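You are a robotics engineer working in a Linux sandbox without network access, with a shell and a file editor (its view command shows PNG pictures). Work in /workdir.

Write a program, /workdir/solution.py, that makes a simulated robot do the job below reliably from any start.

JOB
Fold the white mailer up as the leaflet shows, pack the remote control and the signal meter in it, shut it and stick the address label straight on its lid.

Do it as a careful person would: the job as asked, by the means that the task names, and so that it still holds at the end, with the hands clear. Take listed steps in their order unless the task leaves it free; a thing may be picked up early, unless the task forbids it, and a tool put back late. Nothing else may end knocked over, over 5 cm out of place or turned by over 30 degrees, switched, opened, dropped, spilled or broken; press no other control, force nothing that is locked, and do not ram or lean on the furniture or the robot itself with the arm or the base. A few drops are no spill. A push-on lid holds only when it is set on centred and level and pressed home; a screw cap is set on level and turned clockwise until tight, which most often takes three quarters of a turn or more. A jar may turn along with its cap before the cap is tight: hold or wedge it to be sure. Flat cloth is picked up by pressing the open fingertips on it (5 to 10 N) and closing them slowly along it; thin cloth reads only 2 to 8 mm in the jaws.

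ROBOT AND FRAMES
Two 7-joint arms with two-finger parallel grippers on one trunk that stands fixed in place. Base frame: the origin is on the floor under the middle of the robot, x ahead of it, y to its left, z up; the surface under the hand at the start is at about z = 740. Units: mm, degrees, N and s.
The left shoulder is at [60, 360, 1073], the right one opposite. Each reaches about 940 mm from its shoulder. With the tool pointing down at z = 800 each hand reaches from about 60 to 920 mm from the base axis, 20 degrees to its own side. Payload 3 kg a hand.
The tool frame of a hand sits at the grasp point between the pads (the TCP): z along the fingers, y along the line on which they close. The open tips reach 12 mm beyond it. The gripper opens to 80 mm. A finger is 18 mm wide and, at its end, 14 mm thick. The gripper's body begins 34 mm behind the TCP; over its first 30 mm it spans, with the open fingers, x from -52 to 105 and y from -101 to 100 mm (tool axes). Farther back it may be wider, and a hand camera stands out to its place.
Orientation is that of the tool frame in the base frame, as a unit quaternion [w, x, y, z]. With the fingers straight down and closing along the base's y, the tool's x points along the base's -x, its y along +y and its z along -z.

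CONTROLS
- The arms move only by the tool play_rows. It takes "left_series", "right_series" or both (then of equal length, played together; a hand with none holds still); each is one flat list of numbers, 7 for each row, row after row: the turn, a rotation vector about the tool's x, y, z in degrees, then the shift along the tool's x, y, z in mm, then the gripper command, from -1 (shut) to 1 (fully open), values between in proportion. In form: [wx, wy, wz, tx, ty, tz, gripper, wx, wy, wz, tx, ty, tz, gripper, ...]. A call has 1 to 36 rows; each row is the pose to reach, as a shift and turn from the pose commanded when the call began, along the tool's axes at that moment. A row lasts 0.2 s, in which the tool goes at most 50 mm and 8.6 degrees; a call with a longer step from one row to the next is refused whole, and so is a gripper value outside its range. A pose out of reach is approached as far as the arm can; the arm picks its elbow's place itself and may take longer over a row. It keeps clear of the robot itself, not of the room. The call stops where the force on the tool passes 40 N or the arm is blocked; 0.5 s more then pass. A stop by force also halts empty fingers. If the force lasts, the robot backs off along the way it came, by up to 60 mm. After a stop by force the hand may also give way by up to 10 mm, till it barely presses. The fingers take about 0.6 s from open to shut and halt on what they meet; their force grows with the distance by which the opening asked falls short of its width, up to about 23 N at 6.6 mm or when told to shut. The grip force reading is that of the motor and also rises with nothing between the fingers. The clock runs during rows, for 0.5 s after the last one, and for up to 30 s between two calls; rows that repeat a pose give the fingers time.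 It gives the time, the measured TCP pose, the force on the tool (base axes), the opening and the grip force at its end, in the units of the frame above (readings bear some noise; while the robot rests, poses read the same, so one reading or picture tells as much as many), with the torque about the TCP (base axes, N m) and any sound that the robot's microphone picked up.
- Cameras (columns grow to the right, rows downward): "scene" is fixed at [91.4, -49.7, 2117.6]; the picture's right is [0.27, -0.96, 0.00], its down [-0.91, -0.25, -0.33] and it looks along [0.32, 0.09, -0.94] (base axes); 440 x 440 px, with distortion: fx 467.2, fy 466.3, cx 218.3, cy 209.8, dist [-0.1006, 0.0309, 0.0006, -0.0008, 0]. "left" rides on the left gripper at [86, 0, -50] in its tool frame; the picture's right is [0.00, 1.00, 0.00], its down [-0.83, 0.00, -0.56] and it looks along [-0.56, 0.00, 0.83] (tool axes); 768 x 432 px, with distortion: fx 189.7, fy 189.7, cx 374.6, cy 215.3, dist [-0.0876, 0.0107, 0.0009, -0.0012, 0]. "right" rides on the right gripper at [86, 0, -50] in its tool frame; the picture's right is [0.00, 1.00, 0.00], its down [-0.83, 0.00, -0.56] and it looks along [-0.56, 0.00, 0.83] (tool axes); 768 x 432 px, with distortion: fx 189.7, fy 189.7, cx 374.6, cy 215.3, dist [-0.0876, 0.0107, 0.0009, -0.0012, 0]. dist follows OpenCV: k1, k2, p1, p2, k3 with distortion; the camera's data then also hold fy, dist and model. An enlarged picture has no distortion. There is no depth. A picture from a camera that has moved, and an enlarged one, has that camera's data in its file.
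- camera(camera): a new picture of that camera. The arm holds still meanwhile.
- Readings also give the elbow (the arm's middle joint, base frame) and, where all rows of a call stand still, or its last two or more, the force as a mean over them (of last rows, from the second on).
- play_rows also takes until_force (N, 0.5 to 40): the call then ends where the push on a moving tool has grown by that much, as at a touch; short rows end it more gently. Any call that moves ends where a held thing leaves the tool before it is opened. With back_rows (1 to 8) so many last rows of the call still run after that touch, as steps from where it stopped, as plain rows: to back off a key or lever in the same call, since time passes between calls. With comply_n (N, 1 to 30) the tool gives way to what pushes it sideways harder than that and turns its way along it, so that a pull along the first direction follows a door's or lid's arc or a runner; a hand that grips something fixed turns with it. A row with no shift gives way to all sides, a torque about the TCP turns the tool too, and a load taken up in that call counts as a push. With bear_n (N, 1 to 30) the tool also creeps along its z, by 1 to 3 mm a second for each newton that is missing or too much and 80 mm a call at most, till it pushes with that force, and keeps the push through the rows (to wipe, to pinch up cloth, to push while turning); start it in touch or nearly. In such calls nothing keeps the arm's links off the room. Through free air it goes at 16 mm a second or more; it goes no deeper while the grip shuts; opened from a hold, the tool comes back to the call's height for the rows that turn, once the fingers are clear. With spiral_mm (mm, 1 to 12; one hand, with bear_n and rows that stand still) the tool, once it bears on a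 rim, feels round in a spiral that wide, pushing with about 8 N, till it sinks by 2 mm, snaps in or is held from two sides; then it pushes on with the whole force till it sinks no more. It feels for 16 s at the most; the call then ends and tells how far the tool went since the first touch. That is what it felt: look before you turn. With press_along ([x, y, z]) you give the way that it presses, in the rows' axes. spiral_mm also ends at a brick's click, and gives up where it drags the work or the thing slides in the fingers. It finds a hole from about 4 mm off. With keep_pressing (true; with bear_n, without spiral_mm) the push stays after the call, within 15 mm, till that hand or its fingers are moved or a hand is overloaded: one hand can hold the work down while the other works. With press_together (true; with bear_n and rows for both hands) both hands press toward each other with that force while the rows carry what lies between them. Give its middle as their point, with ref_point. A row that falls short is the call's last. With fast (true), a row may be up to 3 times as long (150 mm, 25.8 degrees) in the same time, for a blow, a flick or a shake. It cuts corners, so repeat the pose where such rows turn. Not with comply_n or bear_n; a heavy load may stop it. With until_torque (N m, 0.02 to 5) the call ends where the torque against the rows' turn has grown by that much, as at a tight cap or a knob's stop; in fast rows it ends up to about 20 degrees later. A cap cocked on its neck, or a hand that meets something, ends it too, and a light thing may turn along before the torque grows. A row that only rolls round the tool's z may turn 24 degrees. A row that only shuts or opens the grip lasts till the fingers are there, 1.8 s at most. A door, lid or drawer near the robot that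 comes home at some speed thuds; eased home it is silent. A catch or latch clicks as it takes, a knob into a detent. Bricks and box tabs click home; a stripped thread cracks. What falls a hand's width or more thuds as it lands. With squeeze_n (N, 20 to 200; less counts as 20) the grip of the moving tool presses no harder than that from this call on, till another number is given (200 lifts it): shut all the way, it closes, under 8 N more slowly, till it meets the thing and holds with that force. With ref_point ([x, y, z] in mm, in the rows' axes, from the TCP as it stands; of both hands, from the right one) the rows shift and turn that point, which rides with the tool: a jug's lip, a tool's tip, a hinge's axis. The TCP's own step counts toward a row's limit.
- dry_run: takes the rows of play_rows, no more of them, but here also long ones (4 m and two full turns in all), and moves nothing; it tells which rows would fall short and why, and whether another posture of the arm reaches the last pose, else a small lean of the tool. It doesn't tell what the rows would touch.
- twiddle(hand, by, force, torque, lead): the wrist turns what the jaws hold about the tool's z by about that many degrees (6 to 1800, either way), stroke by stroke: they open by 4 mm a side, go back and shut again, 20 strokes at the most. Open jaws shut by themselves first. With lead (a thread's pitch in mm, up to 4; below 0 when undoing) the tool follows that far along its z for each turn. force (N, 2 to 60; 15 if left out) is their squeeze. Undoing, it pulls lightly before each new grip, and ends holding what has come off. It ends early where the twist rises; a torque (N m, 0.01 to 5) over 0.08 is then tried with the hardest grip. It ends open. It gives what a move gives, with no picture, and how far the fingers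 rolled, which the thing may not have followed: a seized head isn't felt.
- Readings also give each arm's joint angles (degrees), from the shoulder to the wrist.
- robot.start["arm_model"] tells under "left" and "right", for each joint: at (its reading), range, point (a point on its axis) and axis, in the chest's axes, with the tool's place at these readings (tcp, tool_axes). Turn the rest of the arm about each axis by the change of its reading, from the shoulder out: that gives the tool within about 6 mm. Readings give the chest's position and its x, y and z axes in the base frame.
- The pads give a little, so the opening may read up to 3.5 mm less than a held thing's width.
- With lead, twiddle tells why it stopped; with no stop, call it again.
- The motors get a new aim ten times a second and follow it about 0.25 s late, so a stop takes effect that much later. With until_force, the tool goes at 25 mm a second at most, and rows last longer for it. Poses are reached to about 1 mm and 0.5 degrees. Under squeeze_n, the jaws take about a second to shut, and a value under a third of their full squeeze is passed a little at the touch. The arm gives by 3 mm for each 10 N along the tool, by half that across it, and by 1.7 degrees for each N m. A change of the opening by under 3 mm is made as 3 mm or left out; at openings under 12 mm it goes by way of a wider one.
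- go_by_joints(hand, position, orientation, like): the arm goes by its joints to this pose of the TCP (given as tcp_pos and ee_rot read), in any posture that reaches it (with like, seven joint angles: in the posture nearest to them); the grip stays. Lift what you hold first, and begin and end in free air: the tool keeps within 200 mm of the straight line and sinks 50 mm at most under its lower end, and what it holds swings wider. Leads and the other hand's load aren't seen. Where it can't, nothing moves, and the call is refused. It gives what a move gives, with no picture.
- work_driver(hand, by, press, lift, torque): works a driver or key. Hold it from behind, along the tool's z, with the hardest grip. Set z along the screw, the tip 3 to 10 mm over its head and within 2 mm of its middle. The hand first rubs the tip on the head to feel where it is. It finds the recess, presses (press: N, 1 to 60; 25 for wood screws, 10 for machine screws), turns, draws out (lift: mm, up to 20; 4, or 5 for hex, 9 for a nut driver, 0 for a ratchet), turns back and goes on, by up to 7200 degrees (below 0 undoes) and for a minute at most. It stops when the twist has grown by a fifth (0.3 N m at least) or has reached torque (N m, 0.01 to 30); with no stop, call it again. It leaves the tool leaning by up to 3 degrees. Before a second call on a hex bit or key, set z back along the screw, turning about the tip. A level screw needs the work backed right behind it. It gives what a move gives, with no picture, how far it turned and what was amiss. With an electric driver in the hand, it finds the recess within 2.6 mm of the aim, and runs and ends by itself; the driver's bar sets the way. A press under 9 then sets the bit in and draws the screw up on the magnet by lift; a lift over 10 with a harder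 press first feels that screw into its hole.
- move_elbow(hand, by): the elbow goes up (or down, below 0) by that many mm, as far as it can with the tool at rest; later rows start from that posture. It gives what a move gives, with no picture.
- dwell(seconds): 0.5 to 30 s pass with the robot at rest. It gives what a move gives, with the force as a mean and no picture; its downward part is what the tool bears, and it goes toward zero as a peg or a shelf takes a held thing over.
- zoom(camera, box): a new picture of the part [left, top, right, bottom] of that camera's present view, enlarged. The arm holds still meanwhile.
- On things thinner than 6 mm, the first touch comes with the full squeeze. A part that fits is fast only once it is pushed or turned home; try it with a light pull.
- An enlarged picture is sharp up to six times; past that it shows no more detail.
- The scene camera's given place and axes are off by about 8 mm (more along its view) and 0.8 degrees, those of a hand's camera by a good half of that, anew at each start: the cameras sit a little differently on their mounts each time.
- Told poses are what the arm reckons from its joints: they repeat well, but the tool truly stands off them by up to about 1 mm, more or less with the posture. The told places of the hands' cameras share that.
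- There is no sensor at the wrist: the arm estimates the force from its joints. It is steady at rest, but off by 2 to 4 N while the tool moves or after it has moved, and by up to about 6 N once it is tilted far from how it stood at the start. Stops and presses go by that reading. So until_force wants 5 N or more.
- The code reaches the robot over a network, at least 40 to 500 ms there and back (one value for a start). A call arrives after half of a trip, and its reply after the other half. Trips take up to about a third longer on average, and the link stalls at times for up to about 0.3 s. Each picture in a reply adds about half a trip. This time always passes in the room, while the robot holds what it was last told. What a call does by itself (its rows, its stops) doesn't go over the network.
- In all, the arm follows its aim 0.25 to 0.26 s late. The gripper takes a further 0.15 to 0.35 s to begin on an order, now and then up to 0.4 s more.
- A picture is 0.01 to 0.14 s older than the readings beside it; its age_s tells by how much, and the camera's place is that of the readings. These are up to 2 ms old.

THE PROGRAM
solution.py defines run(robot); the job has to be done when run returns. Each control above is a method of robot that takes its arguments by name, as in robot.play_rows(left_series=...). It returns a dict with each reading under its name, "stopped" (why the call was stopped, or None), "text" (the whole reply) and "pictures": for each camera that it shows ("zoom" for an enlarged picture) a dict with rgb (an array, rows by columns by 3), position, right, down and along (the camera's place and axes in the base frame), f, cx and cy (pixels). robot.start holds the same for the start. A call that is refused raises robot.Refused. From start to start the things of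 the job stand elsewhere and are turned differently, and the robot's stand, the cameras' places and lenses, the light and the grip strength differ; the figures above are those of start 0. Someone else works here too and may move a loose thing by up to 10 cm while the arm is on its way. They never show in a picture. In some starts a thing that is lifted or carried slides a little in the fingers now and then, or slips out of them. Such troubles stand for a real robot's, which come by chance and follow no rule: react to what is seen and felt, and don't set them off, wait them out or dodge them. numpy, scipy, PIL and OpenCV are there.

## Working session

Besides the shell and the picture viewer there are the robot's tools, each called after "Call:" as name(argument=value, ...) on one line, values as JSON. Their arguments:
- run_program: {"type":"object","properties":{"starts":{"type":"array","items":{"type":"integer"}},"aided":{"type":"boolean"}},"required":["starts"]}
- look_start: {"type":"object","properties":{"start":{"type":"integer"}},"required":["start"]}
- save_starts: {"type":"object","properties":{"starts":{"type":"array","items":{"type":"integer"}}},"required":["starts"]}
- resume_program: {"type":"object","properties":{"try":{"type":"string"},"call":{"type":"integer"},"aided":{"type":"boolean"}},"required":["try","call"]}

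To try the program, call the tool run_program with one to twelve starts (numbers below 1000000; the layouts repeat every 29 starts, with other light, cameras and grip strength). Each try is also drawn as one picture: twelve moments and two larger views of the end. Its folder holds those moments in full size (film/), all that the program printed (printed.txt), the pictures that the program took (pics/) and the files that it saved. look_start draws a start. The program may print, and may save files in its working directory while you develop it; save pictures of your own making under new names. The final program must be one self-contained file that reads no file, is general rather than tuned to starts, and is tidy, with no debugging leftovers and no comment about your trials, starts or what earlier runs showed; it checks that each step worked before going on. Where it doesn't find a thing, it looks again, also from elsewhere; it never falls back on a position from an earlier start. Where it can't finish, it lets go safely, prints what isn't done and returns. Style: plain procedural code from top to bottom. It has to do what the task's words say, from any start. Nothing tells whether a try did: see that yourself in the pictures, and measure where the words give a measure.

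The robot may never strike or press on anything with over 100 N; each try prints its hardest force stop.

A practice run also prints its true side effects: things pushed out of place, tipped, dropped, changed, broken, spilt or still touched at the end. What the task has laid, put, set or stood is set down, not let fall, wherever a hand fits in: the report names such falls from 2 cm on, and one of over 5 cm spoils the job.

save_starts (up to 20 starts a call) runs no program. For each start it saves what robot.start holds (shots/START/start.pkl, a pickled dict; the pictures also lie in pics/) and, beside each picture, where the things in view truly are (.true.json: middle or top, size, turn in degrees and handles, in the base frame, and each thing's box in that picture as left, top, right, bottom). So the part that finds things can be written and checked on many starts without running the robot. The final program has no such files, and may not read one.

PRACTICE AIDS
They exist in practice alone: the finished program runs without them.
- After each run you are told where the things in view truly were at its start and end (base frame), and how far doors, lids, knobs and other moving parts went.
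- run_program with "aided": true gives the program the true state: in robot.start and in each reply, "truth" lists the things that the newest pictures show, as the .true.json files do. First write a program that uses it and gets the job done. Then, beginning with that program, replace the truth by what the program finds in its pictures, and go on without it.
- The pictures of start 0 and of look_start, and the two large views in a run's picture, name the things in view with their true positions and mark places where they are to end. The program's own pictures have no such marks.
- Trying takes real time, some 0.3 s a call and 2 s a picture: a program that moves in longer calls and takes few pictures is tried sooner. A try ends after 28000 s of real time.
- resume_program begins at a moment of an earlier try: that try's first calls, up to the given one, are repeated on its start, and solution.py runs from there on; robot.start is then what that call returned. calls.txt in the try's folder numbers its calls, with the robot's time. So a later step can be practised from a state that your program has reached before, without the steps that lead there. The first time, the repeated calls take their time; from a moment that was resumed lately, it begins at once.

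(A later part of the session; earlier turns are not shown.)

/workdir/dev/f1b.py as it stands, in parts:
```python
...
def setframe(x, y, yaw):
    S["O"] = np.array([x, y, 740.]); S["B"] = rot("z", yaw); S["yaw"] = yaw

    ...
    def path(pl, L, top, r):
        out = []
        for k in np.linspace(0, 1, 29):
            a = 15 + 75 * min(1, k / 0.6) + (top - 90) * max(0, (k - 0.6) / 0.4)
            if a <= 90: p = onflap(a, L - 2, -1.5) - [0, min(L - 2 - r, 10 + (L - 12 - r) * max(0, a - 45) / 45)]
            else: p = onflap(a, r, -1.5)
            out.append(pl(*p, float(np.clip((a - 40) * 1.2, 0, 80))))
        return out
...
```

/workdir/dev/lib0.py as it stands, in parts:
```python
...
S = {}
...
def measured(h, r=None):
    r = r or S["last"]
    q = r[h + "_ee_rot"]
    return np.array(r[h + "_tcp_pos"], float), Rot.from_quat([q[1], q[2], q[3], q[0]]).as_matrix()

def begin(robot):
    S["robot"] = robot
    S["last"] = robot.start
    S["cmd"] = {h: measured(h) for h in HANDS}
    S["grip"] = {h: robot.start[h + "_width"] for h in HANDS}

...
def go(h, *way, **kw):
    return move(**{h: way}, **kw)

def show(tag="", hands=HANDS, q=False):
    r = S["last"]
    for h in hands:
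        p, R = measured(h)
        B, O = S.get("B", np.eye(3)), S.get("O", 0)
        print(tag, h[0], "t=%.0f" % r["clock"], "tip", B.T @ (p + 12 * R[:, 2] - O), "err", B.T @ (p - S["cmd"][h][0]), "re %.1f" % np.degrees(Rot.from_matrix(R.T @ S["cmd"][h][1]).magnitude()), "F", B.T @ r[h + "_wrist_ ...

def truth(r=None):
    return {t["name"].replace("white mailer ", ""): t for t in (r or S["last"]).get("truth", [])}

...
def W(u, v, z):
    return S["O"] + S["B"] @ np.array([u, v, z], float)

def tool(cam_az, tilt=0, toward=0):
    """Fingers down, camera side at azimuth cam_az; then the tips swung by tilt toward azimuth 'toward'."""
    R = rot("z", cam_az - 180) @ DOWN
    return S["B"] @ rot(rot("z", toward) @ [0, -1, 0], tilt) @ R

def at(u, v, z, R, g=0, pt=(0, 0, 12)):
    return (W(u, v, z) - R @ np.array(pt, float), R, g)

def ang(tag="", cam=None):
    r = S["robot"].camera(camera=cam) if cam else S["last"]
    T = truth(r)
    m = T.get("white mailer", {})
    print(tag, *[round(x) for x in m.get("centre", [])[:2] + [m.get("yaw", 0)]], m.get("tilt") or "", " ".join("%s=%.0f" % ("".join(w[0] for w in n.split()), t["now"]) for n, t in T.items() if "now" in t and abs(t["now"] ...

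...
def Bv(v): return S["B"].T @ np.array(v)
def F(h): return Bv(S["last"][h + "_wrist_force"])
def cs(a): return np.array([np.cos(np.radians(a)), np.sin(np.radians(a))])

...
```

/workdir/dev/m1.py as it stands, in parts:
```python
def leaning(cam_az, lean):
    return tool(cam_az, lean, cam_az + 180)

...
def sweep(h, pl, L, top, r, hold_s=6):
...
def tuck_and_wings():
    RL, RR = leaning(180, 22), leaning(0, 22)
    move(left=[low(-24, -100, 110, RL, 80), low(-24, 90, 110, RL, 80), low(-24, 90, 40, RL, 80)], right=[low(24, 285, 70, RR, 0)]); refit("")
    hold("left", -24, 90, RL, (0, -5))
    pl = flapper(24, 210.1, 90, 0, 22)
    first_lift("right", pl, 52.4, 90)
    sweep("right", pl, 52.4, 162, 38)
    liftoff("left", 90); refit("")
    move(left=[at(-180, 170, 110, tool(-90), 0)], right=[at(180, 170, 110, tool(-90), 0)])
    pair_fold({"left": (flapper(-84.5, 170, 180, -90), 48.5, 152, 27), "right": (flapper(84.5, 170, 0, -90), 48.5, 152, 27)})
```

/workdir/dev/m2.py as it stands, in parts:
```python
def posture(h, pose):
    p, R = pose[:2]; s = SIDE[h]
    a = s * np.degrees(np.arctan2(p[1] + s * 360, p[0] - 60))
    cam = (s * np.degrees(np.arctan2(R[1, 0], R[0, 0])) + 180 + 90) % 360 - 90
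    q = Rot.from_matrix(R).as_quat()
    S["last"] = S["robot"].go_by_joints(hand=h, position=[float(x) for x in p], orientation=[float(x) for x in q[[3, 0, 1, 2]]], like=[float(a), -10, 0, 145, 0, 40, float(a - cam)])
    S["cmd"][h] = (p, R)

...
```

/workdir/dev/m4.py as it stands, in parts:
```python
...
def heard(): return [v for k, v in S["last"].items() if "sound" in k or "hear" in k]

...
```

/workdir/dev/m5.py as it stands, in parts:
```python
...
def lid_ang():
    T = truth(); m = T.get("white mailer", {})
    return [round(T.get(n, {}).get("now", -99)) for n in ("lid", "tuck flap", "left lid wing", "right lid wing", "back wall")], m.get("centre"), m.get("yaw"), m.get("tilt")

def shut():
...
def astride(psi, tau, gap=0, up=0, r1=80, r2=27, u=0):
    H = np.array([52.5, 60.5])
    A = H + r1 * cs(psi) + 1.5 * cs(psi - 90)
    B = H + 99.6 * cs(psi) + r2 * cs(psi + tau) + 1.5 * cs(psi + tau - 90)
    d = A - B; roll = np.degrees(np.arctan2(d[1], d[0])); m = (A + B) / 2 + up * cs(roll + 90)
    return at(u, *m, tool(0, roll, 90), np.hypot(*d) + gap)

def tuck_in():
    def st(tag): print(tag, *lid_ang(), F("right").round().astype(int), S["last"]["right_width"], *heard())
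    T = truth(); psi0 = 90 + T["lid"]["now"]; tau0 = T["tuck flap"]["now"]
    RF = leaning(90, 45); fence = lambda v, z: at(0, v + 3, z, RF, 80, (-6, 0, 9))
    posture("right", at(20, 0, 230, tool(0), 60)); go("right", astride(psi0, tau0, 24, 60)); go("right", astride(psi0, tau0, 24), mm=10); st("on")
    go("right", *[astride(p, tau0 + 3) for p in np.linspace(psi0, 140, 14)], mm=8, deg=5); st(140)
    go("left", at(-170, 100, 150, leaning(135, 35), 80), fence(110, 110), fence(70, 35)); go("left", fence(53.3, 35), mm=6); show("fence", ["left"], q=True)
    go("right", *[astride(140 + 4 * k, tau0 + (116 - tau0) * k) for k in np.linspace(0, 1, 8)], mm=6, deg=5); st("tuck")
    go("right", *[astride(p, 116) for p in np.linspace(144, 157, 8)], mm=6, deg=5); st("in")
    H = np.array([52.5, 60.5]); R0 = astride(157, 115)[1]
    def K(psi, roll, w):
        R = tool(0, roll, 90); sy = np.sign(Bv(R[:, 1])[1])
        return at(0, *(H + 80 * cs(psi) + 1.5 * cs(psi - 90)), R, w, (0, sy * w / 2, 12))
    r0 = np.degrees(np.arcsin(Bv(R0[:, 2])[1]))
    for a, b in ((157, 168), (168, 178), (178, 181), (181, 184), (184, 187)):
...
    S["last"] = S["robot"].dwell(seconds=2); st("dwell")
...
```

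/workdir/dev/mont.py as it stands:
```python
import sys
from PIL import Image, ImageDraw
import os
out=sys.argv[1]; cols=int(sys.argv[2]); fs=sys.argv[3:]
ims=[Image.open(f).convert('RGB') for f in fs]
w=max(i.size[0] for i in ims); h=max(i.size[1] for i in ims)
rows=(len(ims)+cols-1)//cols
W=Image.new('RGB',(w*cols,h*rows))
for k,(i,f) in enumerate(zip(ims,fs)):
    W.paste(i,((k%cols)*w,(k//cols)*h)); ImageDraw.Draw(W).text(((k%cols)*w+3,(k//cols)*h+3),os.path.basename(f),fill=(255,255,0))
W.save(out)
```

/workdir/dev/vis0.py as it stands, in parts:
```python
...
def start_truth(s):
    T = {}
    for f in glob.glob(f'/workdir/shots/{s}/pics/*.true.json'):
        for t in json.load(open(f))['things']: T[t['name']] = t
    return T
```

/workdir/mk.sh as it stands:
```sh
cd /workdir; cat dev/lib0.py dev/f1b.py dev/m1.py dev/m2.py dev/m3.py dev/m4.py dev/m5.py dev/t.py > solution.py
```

Call:
resume_program(try="029_start1", call=10, aided=true)

```text
start 1: the program ran to its end; ended at 78 s after 30 calls; force stops 0; side effects: mailer is still touched; mailer lid is still touched; mailer flap is still touched; picture: runs/067_start1/film.png
truly, at the start (base frame, mm): white mailer middle [376.0, -50.0, 741.0], turned -88.0 degrees; remote control middle [443.0, 286.0, 748.0], turned -112.0 degrees; white mailer inside top [380.0, -50.0, 743.0], turned -88.0 degrees; signal meter middle [667.0, 296.0, 748.0], turned -174.0 degrees; address label middle [560.0, -399.0, 815.0], turned -82.0 degrees; label feeder middle [601.0, -393.0, 777.0], turned -82.0 degrees; white mailer right lid wing middle [540.0, -151.0, 741.0], turned to 0.0 degrees (shut 90.0, open 0.0); white mailer right back ear middle [459.0, -162.0, 741.0], turned to 0.0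 degrees (shut 90.0, open 0.0); leaflet middle [790.0, -65.0, 873.0], turned -85.0 degrees; white mailer right inner wall middle [381.0, -240.0, 741.0], turned to -0.0 degrees (shut 90.0, open 0.0); white mailer right wall top middle [380.0, -208.0, 741.0], turned to -0.0 degrees (shut 90.0, open 0.0); white mailer left lid wing middle [534.0, 61.0, 741.0], turned to 0.0 degrees (shut 90.0, open 0.0); white mailer right outer wall middle [380.0, -175.0, 741.0], turned to -0.0 degrees (shut 90.0, open 0.0); white mailer tuck flap middle [612.0, -43.0, 741.0], turned to -0.0 degrees (shut 90.0, open 0.0); white mailer lid middle [537.0, -45.0, 741.0], turned to -0.0 degrees (shut 90.0, open 0.0); white mailer left back ear middle [453.0, 67.0, 741.0], turned to 0.0 degrees (shut 90.0, open 0.0)
truly, at the end (base frame, mm): white mailer middle [333.0, -21.0, 741.0], turned -90.0 degrees; remote control middle [443.0, 286.0, 748.0], turned -112.0 degrees; white mailer inside top [337.0, -21.0, 743.0], turned -90.0 degrees; signal meter middle [667.0, 296.0, 748.0], turned -174.0 degrees; address label middle [560.0, -399.0, 815.0], turned -82.0 degrees; white mailer back wall middle [414.0, -21.0, 741.0], turned to 0.0 degrees (shut 90.0, open 0.0); white mailer tuck flap middle [530.0, -21.0, 764.0], turned to 119.7 degrees (shut 90.0, open 0.0); white mailer lid middle [494.0, -21.0, 741.0], turned to -0.0 degrees (shut 90.0, open 0.0); white mailer left back ear middle [413.0, 94.0, 742.0], turned to 0.1 degrees (shut 90.0, open 0.0); white mailer left lid wing middle [494.0, 85.0, 742.0], turned to 0.2 degrees (shut 90.0, open 0.0); white mailer right lid wing middle [494.0, -127.0, 741.0], turned to 0.1 degrees (shut 90.0, open 0.0); white mailer left outer wall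 middle [333.0, 104.0, 741.0], turned to 0.0 degrees (shut 90.0, open 0.0); white mailer right back ear middle [413.0, -136.0, 742.0], turned to 0.1 degrees (shut 90.0, open 0.0); white mailer front wall middle [281.0, -21.0, 771.0], turned to 88.3 degrees (shut 90.0, open 0.0); white mailer left wall top middle [333.0, 137.0, 742.0], turned to 0.0 degrees (shut 90.0, open 0.0); white mailer right outer wall middle [333.0, -147.0, 742.0], turned to 0.0 degrees (shut 90.0, open 0.0)
truly, parts that move: white mailer right lid wing turns from 90 (shut) to 0 (open) degrees: 0 at the start, 0 to 0.1 on the way, 0.1 at the end; white mailer right back ear turns from 90 (shut) to 0 (open) degrees: 0 at the start, 0 to 0.1 on the way, 0.1 at the end; white mailer right inner wall turns from 90 (shut) to 0 (open) degrees: -0 at the start, -0 to -0 on the way, 0 at the end; white mailer right wall top turns from 90 (shut) to 0 (open) degrees: -0 at the start, -0 to -0 on the way, 0 at the end; white mailer left lid wing turns from 90 (shut) to 0 (open) degrees: 0 at the start, 0 to 0.2 on the way, 0.2 at the end; white mailer right outer wall turns from 90 (shut) to 0 (open) degrees: -0 at the start, -0 to -0 on the way, 0 at the end; white mailer tuck flap turns from 90 (shut) to 0 (open) degrees: -0 at the start, -0 to 119.7 on the way, 119.7 at the end; white mailer lid turns from 90 (shut) to 0 (open) degrees: -0 at the start, -0 to -0 on the way, -0 at the end
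 337 -20 -90  
hold [ 1.1 -5.8 31.3] [-0.7  3.6 28.4] [16.6 29.4  6.5]
z [-0.8  0.8  0.1]
push 8.0 ov 4.2
F [-1.6 -8.5  4.2]
lifted 337 -20 -90  fw=48
rest 337 -20 -90  fw=20
hold [ 3.  -8.4 30.8] [-1.8  2.1 29.7] [ 17.6 125.4   6.2]
F [ -2.5 -14.9  10.2]
held 336 -21 -90  fw=152 lfe=-40 rfe=-40
rest 336 -21 -90  fw=88 lfe=-17 rfe=-17
 334 -21 -90  fw=88
hold [-1.6 -4.5 30.8] [ 0.4 -4.6 30.8] [-17.7  89.8   5.9]
z [-0.4  1.4  1.7]
push 7.5 ov 4.4
F [ 1.1  8.3 -0.2]
lifted 333 -21 -90  tf=46 fw=88
rest 333 -21 -90  tf=19 fw=88
OFF l t=78 tip [-17.9  88.7   6.1] err [-0.1 -1.2  0.3] re 0.8 F [ -2.1 -11.3  32.3] w 78.2 [ -78  -50  126  131  103   47 -119]
OFF r t=78 tip [ 17.4 238.5  35.4] err [ 0.1 11.2 18.2] re 1.0 F [-3.4 19.5 29.6] w 77.3 [  29   35    3  117   47   24 -102]
```

```bash
cd /workdir; python - <<'E'
s=open('dev/m1.py').read()
s=s.replace('sweep("right", pl, 52.4, 162, 38)','sweep("right", pl, 52.4, 115, 38)')
open('dev/m1.py','w').write(s)
s=open('dev/m5.py').read()
i=s.index('def tuck_in')
s=s[:i]+'''def tuck_in():
    def st(tag): print(tag, *lid_ang(), F("right").round().astype(int), S["last"]["right_width"], *heard())
    T = truth(); psi0 = 90 + T["lid"]["now"]
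    H = np.array([52.5, 60.5])
    def K(psi, roll, w, r=80, up=0):
        R = tool(0, roll, 90); sy = np.sign(Bv(R[:, 1])[1])
        return at(0, *(H + r * cs(psi) + 1.5 * cs(psi - 90) + [0, up]), R, w, (0, sy * w / 2, 12))
    RF = leaning(90, 45); fence = lambda v, z: at(0, v + 3, z, RF, 80, (-6, 0, 9))
    posture("right", at(20, 0, 240, tool(0), 80)); go("right", K(psi0 - 8, -8, 80, 85, 70)); go("right", K(psi0 - 8, -8, 80, 85), mm=10); st("on")
    go("right", *[K(p, np.interp(p, (90, 144), (-8, 5)), 80, np.interp(p, (90, 144), (85, 80))) for p in np.linspace(psi0 - 8, 144, 16)], mm=8, deg=5); st(144)
    go("left", at(-170, 100, 150, leaning(135, 35), 80), fence(110, 110), fence(70, 35)); go("left", fence(53.3, 35), mm=6); show("fence", ["left"], q=True)
    go("right", *[astride(144, t) for t in np.linspace(72, 114, 9)], *[astride(144, 114)] * 2, mm=6, deg=5); st("tuck")
    go("right", *[astride(p, 114) for p in np.linspace(144, 157, 8)], mm=6, deg=5); st("in")
    r0 = np.degrees(np.arcsin(Bv(astride(157, 114)[1][:, 2])[1]))
    for a, b in ((157, 168), (168, 178), (178, 181), (181, 184), (184, 187)):
        go("right", *[K(p, np.interp(p, (157, 178), (r0, -3)), np.interp(p, (157, 166), (28, 34))) for p in np.linspace(a, b, 6)], mm=6, deg=5, tol=20); st(b)
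    S["last"] = S["robot"].dwell(seconds=2); st("dwell")
    go("right", K(170, -3, 34), at(0, -40, 200, tool(0), 34), mm=8); st("off")
    go("left", fence(70, 35), fence(110, 110), at(-170, 100, 150, leaning(135, 35), 80))
'''
open('dev/m5.py','w').write(s)
E
cat > dev/t.py <<'E'

def run(robot):
    begin(robot); setframe(424.5, -49, -91); S["grip"]["left"] = 0; S["grip"]["right"] = 0
    shut(); tuck_in()
E
sh mk.sh
```

```text
(no output)
```

Call:
resume_program(try="061_start1", call=222, aided=true)

```text
start 1: the program ran to its end; ended at 586 s after 35 calls; force stops 0; side effects: none; picture: runs/068_start1/film.png
truly, at the start (base frame, mm): white mailer middle [376.0, -50.0, 741.0], turned -88.0 degrees; remote control middle [443.0, 286.0, 748.0], turned -112.0 degrees; white mailer inside top [380.0, -50.0, 743.0], turned -88.0 degrees; signal meter middle [667.0, 296.0, 748.0], turned -174.0 degrees; address label middle [560.0, -399.0, 815.0], turned -82.0 degrees; label feeder middle [601.0, -393.0, 777.0], turned -82.0 degrees; white mailer right lid wing middle [540.0, -151.0, 741.0], turned to 0.0 degrees (shut 90.0, open 0.0); white mailer right back ear middle [459.0, -162.0, 741.0], turned to 0.0 degrees (shut 90.0, open 0.0); leaflet middle [790.0, -65.0, 873.0], turned -85.0 degrees; white mailer right inner wall middle [381.0, -240.0, 741.0], turned to -0.0 degrees (shut 90.0, open 0.0); white mailer right wall top middle [380.0, -208.0, 741.0], turned to -0.0 degrees (shut 90.0, open 0.0); white mailer left lid wing middle [534.0, 61.0, 741.0], turned to 0.0 degrees (shut 90.0, open 0.0); white mailer right outer wall middle [380.0, -175.0, 741.0], turned to -0.0 degrees (shut 90.0, open 0.0); white mailer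 tuck flap middle [612.0, -43.0, 741.0], turned to -0.0 degrees (shut 90.0, open 0.0); white mailer lid middle [537.0, -45.0, 741.0], turned to -0.0 degrees (shut 90.0, open 0.0); white mailer left back ear middle [453.0, 67.0, 741.0], turned to 0.0 degrees (shut 90.0, open 0.0)
truly, at the end (base frame, mm): white mailer middle [412.0, -50.0, 741.0], turned -86.0 degrees; remote control middle [418.0, -50.0, 751.0], turned -87.0 degrees; white mailer inside top [416.0, -50.0, 743.0], turned -86.0 degrees; signal meter middle [417.0, -49.0, 767.0], turned 93.0 degrees; address label middle [560.0, -399.0, 815.0], turned -82.0 degrees; white mailer lid middle [413.0, -50.0, 798.0], turned to 91.5 degrees (shut 90.0, open 0.0); white mailer left wall top middle [406.0, 43.0, 800.0], turned to 90.8 degrees (shut 90.0, open 0.0); white mailer right wall top middle [419.0, -142.0, 801.0], turned to 89.9 degrees (shut 90.0, open 0.0); white mailer front wall middle [361.0, -54.0, 771.0], turned to 89.3 degrees (shut 90.0, open 0.0); white mailer tuck flap middle [364.0, -53.0, 770.0], turned to 88.1 degrees (shut 90.0, open 0.0); white mailer left outer wall middle [406.0, 46.0, 771.0], turned to 89.5 degrees (shut 90.0, open 0.0); white mailer left lid wing middle [408.0, 35.0, 777.0], turned to 89.0 degrees (shut 90.0, open 0.0); white mailer left inner wall middle [406.0, 39.0, 772.0], turned to 88.5 degrees (shut 90.0, open 0.0); white mailer right lid wing middle [419.0, -135.0, 777.0], turned to 89.0 degrees (shut 90.0, open 0.0); white mailer back wall middle [463.0, -46.0, 771.0], turned to 91.2 degrees (shut 90.0, open 0.0); white mailer right front ear middle [389.0, -144.0, 770.0], turned to 89.4 degrees (shut 90.0, open 0.0)
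truly, parts that move: white mailer right lid wing turns from 90 (shut) to 0 (open) degrees: 0 at the start, 0 to 89 on the way, 89 at the end; white mailer right back ear turns from 90 (shut) to 0 (open) degrees: 0 at the start, 0 to 89.5 on the way, 89.5 at the end; white mailer right inner wall turns from 90 (shut) to 0 (open) degrees: -0 at the start, -0 to 89.4 on the way, 89.4 at the end; white mailer right wall top turns from 90 (shut) to 0 (open) degrees: -0 at the start, -0 to 90 on the way, 89.9 at the end; white mailer left lid wing turns from 90 (shut) to 0 (open) degrees: 0 at the start, 0 to 89 on the way, 89 at the end; white mailer right outer wall turns from 90 (shut) to 0 (open) degrees: -0 at the start, -0 to 89.5 on the way, 89.5 at the end; white mailer tuck flap turns from 90 (shut) to 0 (open) degrees: -0 at the start, -0 to 113.7 on the way, 88.1 at the end; white mailer lid turns from 90 (shut) to 0 (open) degrees: -0 at the start, -78.2 to 91.5 on the way, 91.5 at the end
held [-99, 64, 88, -99, 89] [424.0, -49.0, 741.0] -91.0 0 [ 0  2 -2] [ 2 -3 19]
under [-78, 64, 88, -99, 89] [424.0, -49.0, 741.0] -91.0 0 [ 1  1 -2] [ 1 -3 19]
40 [-51, 64, 88, -99, 90] [424.0, -49.0, 742.0] -91.0 0 [-2  2 -2] [ 1 -2 19]
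70 [-23, 64, 88, -99, 91] [425.0, -50.0, 742.0] -91.0 0 [-6  4 -1] [ 1 -2 18]
102 [10, 64, 88, -99, 91] [425.0, -51.0, 742.0] -92.0 0 [ 0  3 -1] [ 1 -2 17]
free [6, 64, 88, -99, 91] [423.0, -51.0, 741.0] -90.0 0 [ 0  3 -1] [-2 -1  0]
150 [49, 64, 88, 88, 91] [416.0, -51.0, 741.0] -87.0 0 [1 2 0] [-1 -2  1]
swung 413 -51 -86  tf=64 rlw=88 llw=88 rwt=90 l=10 lwt=91 rfe=89 row=90 riw=89 low=90 liw=88
on [10, 64, 88, 88, 91] [413.0, -51.0, 741.0] -86.0 0 [-1 -2  2] 80.0
144 [52, 64, 88, 88, 91] [411.0, -52.0, 741.0] -86.0 0 [-1  0  2] 80.0
fence l t=560 tip [ 0.1 58.3 28.8] err [ 0.2 -0.2  0.2] re 0.1 F [ 1.1 -0.1  0.6] w 80.0 [   4   62   40   86   -6   78 -134]
tuck [55, 111, 88, 88, 90] [414.0, -50.0, 741.0] -86.0 0 [-2 -6  4] 29.2
in [66, 114, 88, 88, 91] [413.0, -50.0, 741.0] -86.0 0 [-1 -5  4] 28.7
168 [77, 100, 89, 89, 91] [412.0, -50.0, 741.0] -86.0 0 [-2  1  3] 34.3
178 [87, 93, 89, 89, 91] [412.0, -50.0, 741.0] -86.0 0 [-1 -1  2] 34.1
181 [90, 89, 89, 89, 91] [412.0, -50.0, 741.0] -86.0 0 [-1  0  4] 34.1
184 [92, 88, 89, 89, 91] [412.0, -50.0, 741.0] -86.0 0 [ 0 -2 10] 33.8
187 [92, 88, 89, 89, 91] [412.0, -50.0, 741.0] -86.0 0 [ 3 -5 18] 33.5
dwell [92, 88, 89, 89, 91] [412.0, -50.0, 741.0] -86.0 0 [ 3 -5 18] 33.5
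off [92, 88, 89, 89, 91] [412.0, -50.0, 741.0] -86.0 0 [-2  0 -1] 34.2
```

View /workdir/pics/leaf.png

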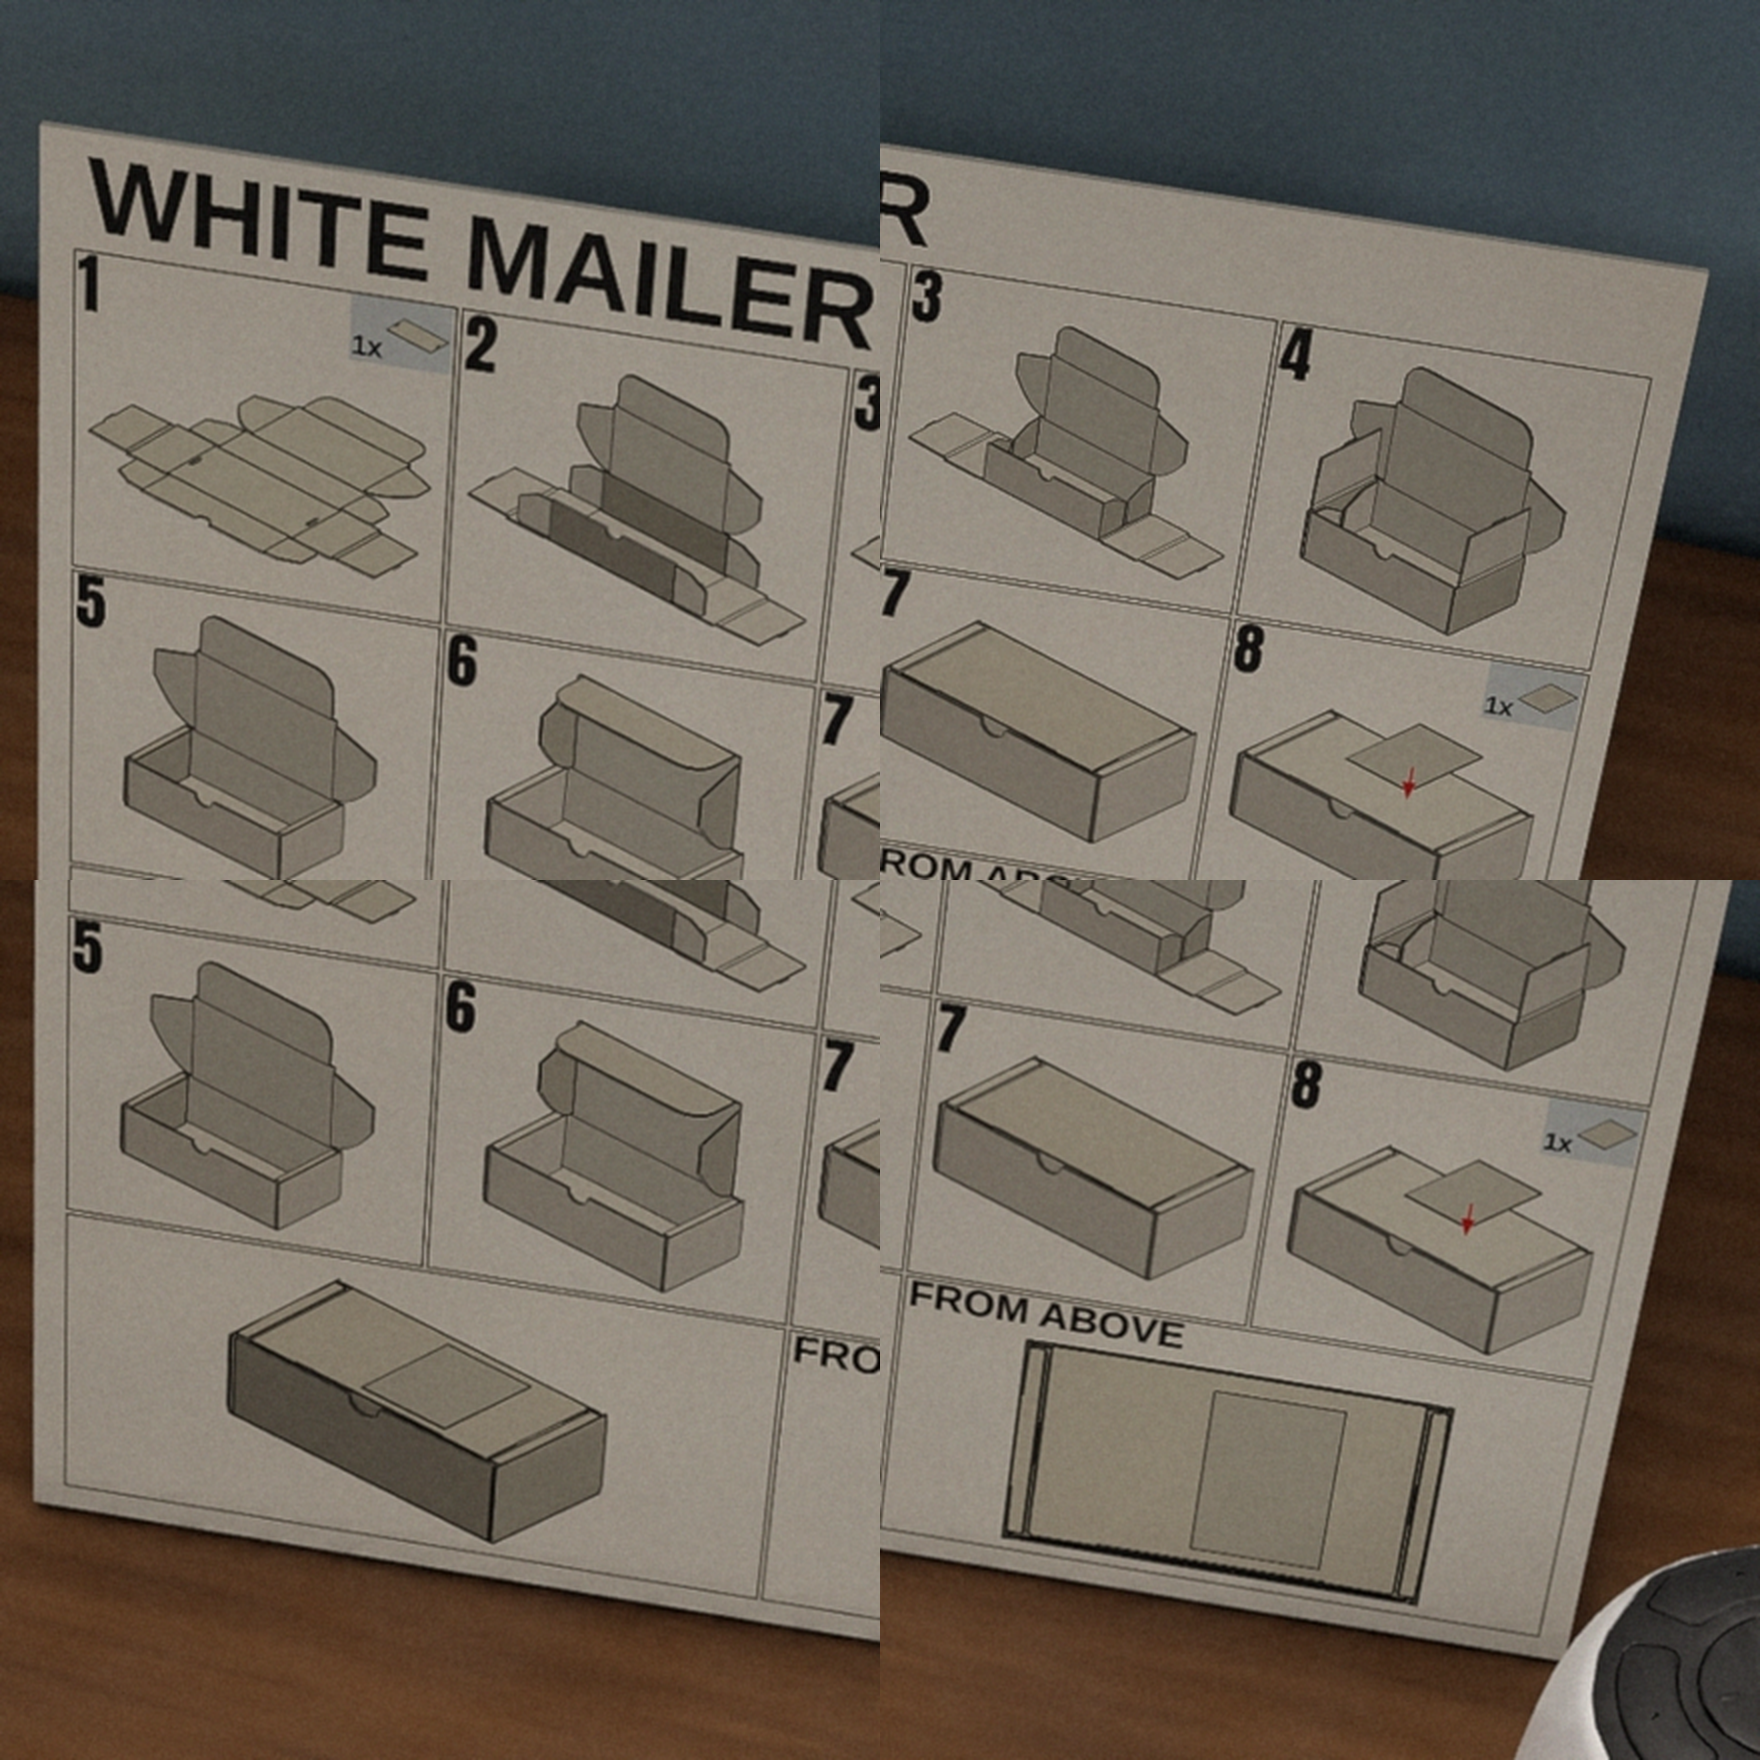

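```bash
cd /workdir; tail -2 runs/068*/calls.txt; python - <<'E'
import sys; sys.path.insert(0,'dev')
from vis0 import *
for s in range(29):
    T=start_truth(s)
    f=lambda n: (tuple(int(x) for x in T[n]['centre'][:2])+(int(T[n]['yaw']),)) if n in T else None
    print(s, 'box',f('white mailer'),'lab',f('address label'),'rem',f('remote control'),'met',f('signal meter'),'leaf',f('leaflet'))
E
```

```text
256 583.4 s play_rows
257 586.0 s play_rows
0 box (458, -12, -79) lab (621, -303, -112) rem (485, 488, -155) met (632, 238, -94) leaf None
1 box (376, -50, -88) lab (560, -399, -82) rem (443, 286, -112) met (667, 296, -174) leaf (790, -65, -85)
2 box (526, 139, -89) lab (754, -183, -80) rem (548, 489, 56) met (679, 460, 163) leaf None
3 box (506, 157, -72) lab (709, -274, -88) rem (635, 424, 76) met (753, 358, 175) leaf None
4 box (472, -112, -117) lab (686, -390, -91) rem (515, 335, 50) met (653, 264, -165) leaf None
5 box (464, 17, -164) lab (641, -383, -99) rem (457, 347, 11) met (597, 201, -18) leaf None
6 box (563, 106, 57) lab (608, -239, -93) rem (354, 369, 37) met (561, 431, -84) leaf None
7 box (606, 4, 62) lab (501, -385, -76) rem (725, 408, 68) met (492, 307, 11) leaf None
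8 box (366, -142, -89) lab (622, -359, -86) rem (603, 197, 171) met (340, 211, -119) leaf (824, -17, -90)
9 box (466, 72, -150) lab (585, -319, -55) rem (390, 382, -140) met (709, 356, -154) leaf (844, -26, -98)
10 box (600, 135, -89) lab (661, -220, -91) rem (505, 563, 176) met (684, 539, -175) leaf None
11 box (553, 176, -114) lab (700, -87, -122) rem (772, 422, 70) met (564, 462, -13) leaf None
12 box (474, 94, 128) lab (575, -309, -95) rem (475, 346, 66) met (656, 240, 19) leaf (866, 11, -92)
13 box (557, 57, 117) lab (378, -200, -105) rem (345, 275, -38) met (477, 367, 39) leaf None
14 box (366, -58, -112) lab (445, -445, -112) rem (393, 247, 159) met (559, 126, -14) leaf None
15 box (451, 2, 169) lab (441, -396, -114) rem (366, 236, 131) met (552, 160, -10) leaf None
16 box (436, -111, -92) lab (692, -338, -89) rem (578, 228, 97) met (643, 380, -121) leaf None
17 box (493, 10, -48) lab (665, -408, -82) rem (548, 282, 178) met (491, 427, 17) leaf None
18 box (377, 101, -94) lab (545, -353, -91) rem (432, 408, 112) met (566, 459, 159) leaf (789, 89, -84)
19 box (450, -75, -77) lab (542, -364, -119) rem (504, 194, 137) met (346, 265, 107) leaf None
20 box (468, 93, 58) lab (558, -246, -54) rem (536, 320, -159) met (608, 451, 25) leaf None
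21 box (556, 108, 166) lab (523, -337, -114) rem (488, 390, -57) met (770, 356, 7) leaf None
22 box (451, -65, -82) lab (482, -362, -114) rem (557, 352, -95) met (555, 186, -90) leaf (816, -57, -95)
23 box (449, 100, 42) lab (389, -262, -61) rem (455, 452, 10) met (573, 334, 104) leaf (813, -13, -94)
24 box (572, 155, 136) lab (533, -291, -53) rem (555, 496, 103) met (739, 428, -125) leaf None
25 box (383, 166, -126) lab (614, -254, -119) rem (384, 361, -180) met (460, 480, -10) leaf (797, 72, -86)
26 box (448, 74, 135) lab (602, -282, -87) rem (331, 466, -35) met (471, 260, -35) leaf None
27 box (530, 48, 120) lab (679, -301, -77) rem (557, 291, 170) met (607, 410, -75) leaf (863, 22, -88)
28 box (527, 98, 108) lab (716, -306, -106) rem (541, 389, -55) met (719, 380, 51) leaf (892, 1, -96)
```

```bash
cd /workdir; cat > dev/m6.py <<'E'

def peek(cam, point, half=60):
    """Zoomed picture of a camera around a point."""
    pic = S["robot"].camera(camera=cam)["pictures"][cam] if cam == "scene" else None
    if pic is None:
        p, R = measured(cam); o = p + R @ [86, 0, -50]; d = point - o
        x, y, z = d @ R[:, 1], d @ (R @ [-0.83, 0, -0.56]), d @ (R @ [-0.56, 0, 0.83])
        r2 = (x * x + y * y) / z / z; k = 1 - 0.0876 * r2 + 0.0107 * r2 * r2
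        c = (374.6 + 189.7 * k * x / z, 215.3 + 189.7 * k * y / z); hw = half * 189.7 / z
        box = [int(np.clip(v, 0, m)) for v, m in zip((c[0] - hw * 1.77, c[1] - hw, c[0] + hw * 1.77, c[1] + hw), (768, 432, 768, 432))]
    return S["robot"].zoom(camera=cam, box=box)

def lab():
    t = truth().get("address label", {})
    return t.get("centre"), t.get("yaw"), t.get("tilt"), t.get("foot_top_z"), t.get("size")
E
cat > dev/t.py <<'E'

def run(robot):
    begin(robot); S["grip"]["left"] = 80; S["grip"]["right"] = 34
    robot.dwell(seconds=30)
    setframe(560, -399, -82)
    posture("left", at(-330, 0, 200, tool(180), 80))
    posture("right", at(0, -100, 200, tool(270), 80)); peek("right", W(0, 0, 75), 70)
    R = tool(0, 60, 90)
    go("right", at(0, -100, 150, tool(0, 30, 90), 30), at(0, -70, 105, R, 30)); show("pre", ["right"], q=True); peek("right", W(0, -20, 75), 60)
    go("left", at(-260, -30, 110, leaning(180, 35), 80)); peek("left", W(0, -20, 75), 60); print(lab()); ang("", "scene")
E
sed -i 's#dev/m5.py dev/t.py#dev/m5.py dev/m6.py dev/t.py#' mk.sh; sh mk.sh
```

```text
(no output)
```

Call:
resume_program(try="068_start1", call=257, aided=true)

```text
start 1: the program crashed; ended at 617 s after 2 calls; force stops 0; side effects: none; picture: runs/069_start1/film.png
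truly, at the start (base frame, mm): white mailer middle [376.0, -50.0, 741.0], turned -88.0 degrees; remote control middle [443.0, 286.0, 748.0], turned -112.0 degrees; white mailer inside top [380.0, -50.0, 743.0], turned -88.0 degrees; signal meter middle [667.0, 296.0, 748.0], turned -174.0 degrees; address label middle [560.0, -399.0, 815.0], turned -82.0 degrees; label feeder middle [601.0, -393.0, 777.0], turned -82.0 degrees; white mailer right lid wing middle [540.0, -151.0, 741.0], turned to 0.0 degrees (shut 90.0, open 0.0); white mailer right back ear middle [459.0, -162.0, 741.0], turned to 0.0 degrees (shut 90.0, open 0.0); leaflet middle [790.0, -65.0, 873.0], turned -85.0 degrees; white mailer right inner wall middle [381.0, -240.0, 741.0], turned to -0.0 degrees (shut 90.0, open 0.0); white mailer right wall top middle [380.0, -208.0, 741.0], turned to -0.0 degrees (shut 90.0, open 0.0); white mailer left lid wing middle [534.0, 61.0, 741.0], turned to 0.0 degrees (shut 90.0, open 0.0); white mailer right outer wall middle [380.0, -175.0, 741.0], turned to -0.0 degrees (shut 90.0, open 0.0); white mailer tuck flap middle [612.0, -43.0, 741.0], turned to -0.0 degrees (shut 90.0, open 0.0); white mailer lid middle [537.0, -45.0, 741.0], turned to -0.0 degrees (shut 90.0, open 0.0); white mailer left back ear middle [453.0, 67.0, 741.0], turned to 0.0 degrees (shut 90.0, open 0.0)
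truly, at the end (base frame, mm): white mailer middle [412.0, -50.0, 741.0], turned -86.0 degrees; remote control middle [418.0, -50.0, 751.0], turned -87.0 degrees; white mailer inside top [416.0, -50.0, 743.0], turned -86.0 degrees; signal meter middle [417.0, -49.0, 767.0], turned 93.0 degrees; address label middle [560.0, -399.0, 815.0], turned -82.0 degrees; white mailer lid middle [413.0, -50.0, 798.0], turned to 91.5 degrees (shut 90.0, open 0.0); white mailer left wall top middle [406.0, 43.0, 800.0], turned to 90.8 degrees (shut 90.0, open 0.0); white mailer right wall top middle [419.0, -142.0, 801.0], turned to 89.9 degrees (shut 90.0, open 0.0); white mailer front wall middle [361.0, -54.0, 771.0], turned to 89.3 degrees (shut 90.0, open 0.0); white mailer tuck flap middle [364.0, -53.0, 770.0], turned to 88.1 degrees (shut 90.0, open 0.0); white mailer left outer wall middle [406.0, 46.0, 771.0], turned to 89.5 degrees (shut 90.0, open 0.0); white mailer left lid wing middle [408.0, 35.0, 777.0], turned to 89.0 degrees (shut 90.0, open 0.0); white mailer left inner wall middle [406.0, 39.0, 772.0], turned to 88.5 degrees (shut 90.0, open 0.0); white mailer right lid wing middle [419.0, -135.0, 777.0], turned to 89.0 degrees (shut 90.0, open 0.0); white mailer back wall middle [463.0, -46.0, 771.0], turned to 91.2 degrees (shut 90.0, open 0.0); white mailer right front ear middle [389.0, -144.0, 770.0], turned to 89.4 degrees (shut 90.0, open 0.0)
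truly, parts that move: white mailer right lid wing turns from 90 (shut) to 0 (open) degrees: 0 at the start, 0 to 89 on the way, 89 at the end; white mailer right back ear turns from 90 (shut) to 0 (open) degrees: 0 at the start, 0 to 89.5 on the way, 89.5 at the end; white mailer right inner wall turns from 90 (shut) to 0 (open) degrees: -0 at the start, -0 to 89.4 on the way, 89.4 at the end; white mailer right wall top turns from 90 (shut) to 0 (open) degrees: -0 at the start, -0 to 90 on the way, 89.9 at the end; white mailer left lid wing turns from 90 (shut) to 0 (open) degrees: 0 at the start, 0 to 89 on the way, 89 at the end; white mailer right outer wall turns from 90 (shut) to 0 (open) degrees: -0 at the start, -0 to 89.5 on the way, 89.5 at the end; white mailer tuck flap turns from 90 (shut) to 0 (open) degrees: -0 at the start, -0 to 113.7 on the way, 88.1 at the end; white mailer lid turns from 90 (shut) to 0 (open) degrees: -0 at the start, -78.2 to 91.5 on the way, 91.5 at the end
Traceback (most recent call last):
  File "solution.py", line 484, in run
    posture("left", at(-330, 0, 200, tool(180), 80))
    ~~~~~~~^^^^^^^^^^^^^^^^^^^^^^^^^^^^^^^^^^^^^^^^^
  File "solution.py", line 282, in posture
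    S["last"] = S["robot"].go_by_joints(hand=h, position=[float(x) for x in p], orientation=[float(x) for x in q[[3, 0, 1, 2]]], like=[float(a), -10, 0, 145, 0, 40, float(a - cam)])
                ~~~~~~~~~~~~~~~~~~~~~~~^^^^^^^^^^^^^^^^^^^^^^^^^^^^^^^^^^^^^^^^^^^^^^^^^^^^^^^^^^^^^^^^^^^^^^^^^^^^^^^^^^^^^^^^^^^^^^^^^^^^^^^^^^^^^^^^^^^^^^^^^^^^^^^^^^^^^^^^^^^^^^
Refused: it found no way there; nothing moved
```

```bash
cd /workdir; cat > dev/t.py <<'E'

def run(robot):
    begin(robot); S["grip"]["left"] = 80; S["grip"]["right"] = 34
    setframe(560, -399, -82)
    posture("right", at(0, -100, 200, tool(270), 80)); peek("right", W(0, 0, 75), 70)
    R = tool(0, 60, 90)
    go("right", at(0, -100, 150, tool(0, 30, 90), 30), at(0, -70, 105, R, 30)); show("pre", ["right"], q=True); peek("right", W(0, -20, 75), 60)
    posture("left", at(-330, 0, 200, tool(180), 80))
    go("left", at(-260, -30, 110, leaning(180, 35), 80)); peek("left", W(0, -20, 75), 60); print(lab())
E
sh mk.sh
```

```text
(no output)
```

Call:
resume_program(try="068_start1", call=257, aided=true)

```text
start 1: the program ran to its end; ended at 599 s after 7 calls; force stops 0; side effects: none; picture: runs/070_start1/film.png
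truly, at the start (base frame, mm): white mailer middle [376.0, -50.0, 741.0], turned -88.0 degrees; remote control middle [443.0, 286.0, 748.0], turned -112.0 degrees; white mailer inside top [380.0, -50.0, 743.0], turned -88.0 degrees; signal meter middle [667.0, 296.0, 748.0], turned -174.0 degrees; address label middle [560.0, -399.0, 815.0], turned -82.0 degrees; label feeder middle [601.0, -393.0, 777.0], turned -82.0 degrees; white mailer right lid wing middle [540.0, -151.0, 741.0], turned to 0.0 degrees (shut 90.0, open 0.0); white mailer right back ear middle [459.0, -162.0, 741.0], turned to 0.0 degrees (shut 90.0, open 0.0); leaflet middle [790.0, -65.0, 873.0], turned -85.0 degrees; white mailer right inner wall middle [381.0, -240.0, 741.0], turned to -0.0 degrees (shut 90.0, open 0.0); white mailer right wall top middle [380.0, -208.0, 741.0], turned to -0.0 degrees (shut 90.0, open 0.0); white mailer left lid wing middle [534.0, 61.0, 741.0], turned to 0.0 degrees (shut 90.0, open 0.0); white mailer right outer wall middle [380.0, -175.0, 741.0], turned to -0.0 degrees (shut 90.0, open 0.0); white mailer tuck flap middle [612.0, -43.0, 741.0], turned to -0.0 degrees (shut 90.0, open 0.0); white mailer lid middle [537.0, -45.0, 741.0], turned to -0.0 degrees (shut 90.0, open 0.0); white mailer left back ear middle [453.0, 67.0, 741.0], turned to 0.0 degrees (shut 90.0, open 0.0)
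truly, at the end (base frame, mm): white mailer middle [412.0, -50.0, 741.0], turned -86.0 degrees; white mailer inside top [416.0, -50.0, 743.0], turned -86.0 degrees; address label middle [560.0, -399.0, 815.0], turned -82.0 degrees; white mailer right wall top middle [419.0, -142.0, 801.0], turned to 89.9 degrees (shut 90.0, open 0.0); white mailer right outer wall middle [419.0, -146.0, 771.0], turned to 89.5 degrees (shut 90.0, open 0.0); white mailer back wall middle [463.0, -46.0, 771.0], turned to 91.2 degrees (shut 90.0, open 0.0); white mailer lid middle [413.0, -50.0, 798.0], turned to 91.5 degrees (shut 90.0, open 0.0); label feeder middle [601.0, -393.0, 777.0], turned -82.0 degrees; white mailer front wall middle [361.0, -54.0, 771.0], turned to 89.3 degrees (shut 90.0, open 0.0); white mailer left wall top middle [406.0, 43.0, 800.0], turned to 90.8 degrees (shut 90.0, open 0.0); white mailer left inner wall middle [406.0, 39.0, 772.0], turned to 88.5 degrees (shut 90.0, open 0.0); white mailer left outer wall middle [406.0, 46.0, 771.0], turned to 89.5 degrees (shut 90.0, open 0.0); leaflet middle [790.0, -65.0, 873.0], turned -85.0 degrees
truly, parts that move: white mailer right lid wing turns from 90 (shut) to 0 (open) degrees: 0 at the start, 0 to 89 on the way, 89 at the end; white mailer right back ear turns from 90 (shut) to 0 (open) degrees: 0 at the start, 0 to 0 on the way, 0 at the end; white mailer right inner wall turns from 90 (shut) to 0 (open) degrees: -0 at the start, -0 to 89.4 on the way, 89.4 at the end; white mailer right wall top turns from 90 (shut) to 0 (open) degrees: -0 at the start, -0 to 89.9 on the way, 89.9 at the end; white mailer left lid wing turns from 90 (shut) to 0 (open) degrees: 0 at the start, 0 to 0 on the way, 0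 at the end; white mailer right outer wall turns from 90 (shut) to 0 (open) degrees: -0 at the start, -0 to 89.5 on the way, 89.5 at the end; white mailer tuck flap turns from 90 (shut) to 0 (open) degrees: -0 at the start, -0 to 88.1 on the way, 88.1 at the end; white mailer lid turns from 90 (shut) to 0 (open) degrees: -0 at the start, -0 to 91.5 on the way, 91.5 at the end
pre r t=594 tip [ -1.3 -70.1 104.8] err [-1.3 -0.1 -0.2] re 0.5 F [-1.9 -2.7  0. ] w 30.2 [  52  -97 -123  156 -164   33  -42]
([560.0, -399.0, 815.0], -82.0, 0, [814.0, 816.0], [60.0, 84.0, 0.0])
```

```bash
cd /workdir; python dev/mont.py pics/m.png 2 runs/070*/pics/*.png $(ls runs/070*/film/*.png | tail -1)
```

```text
(no output)
```

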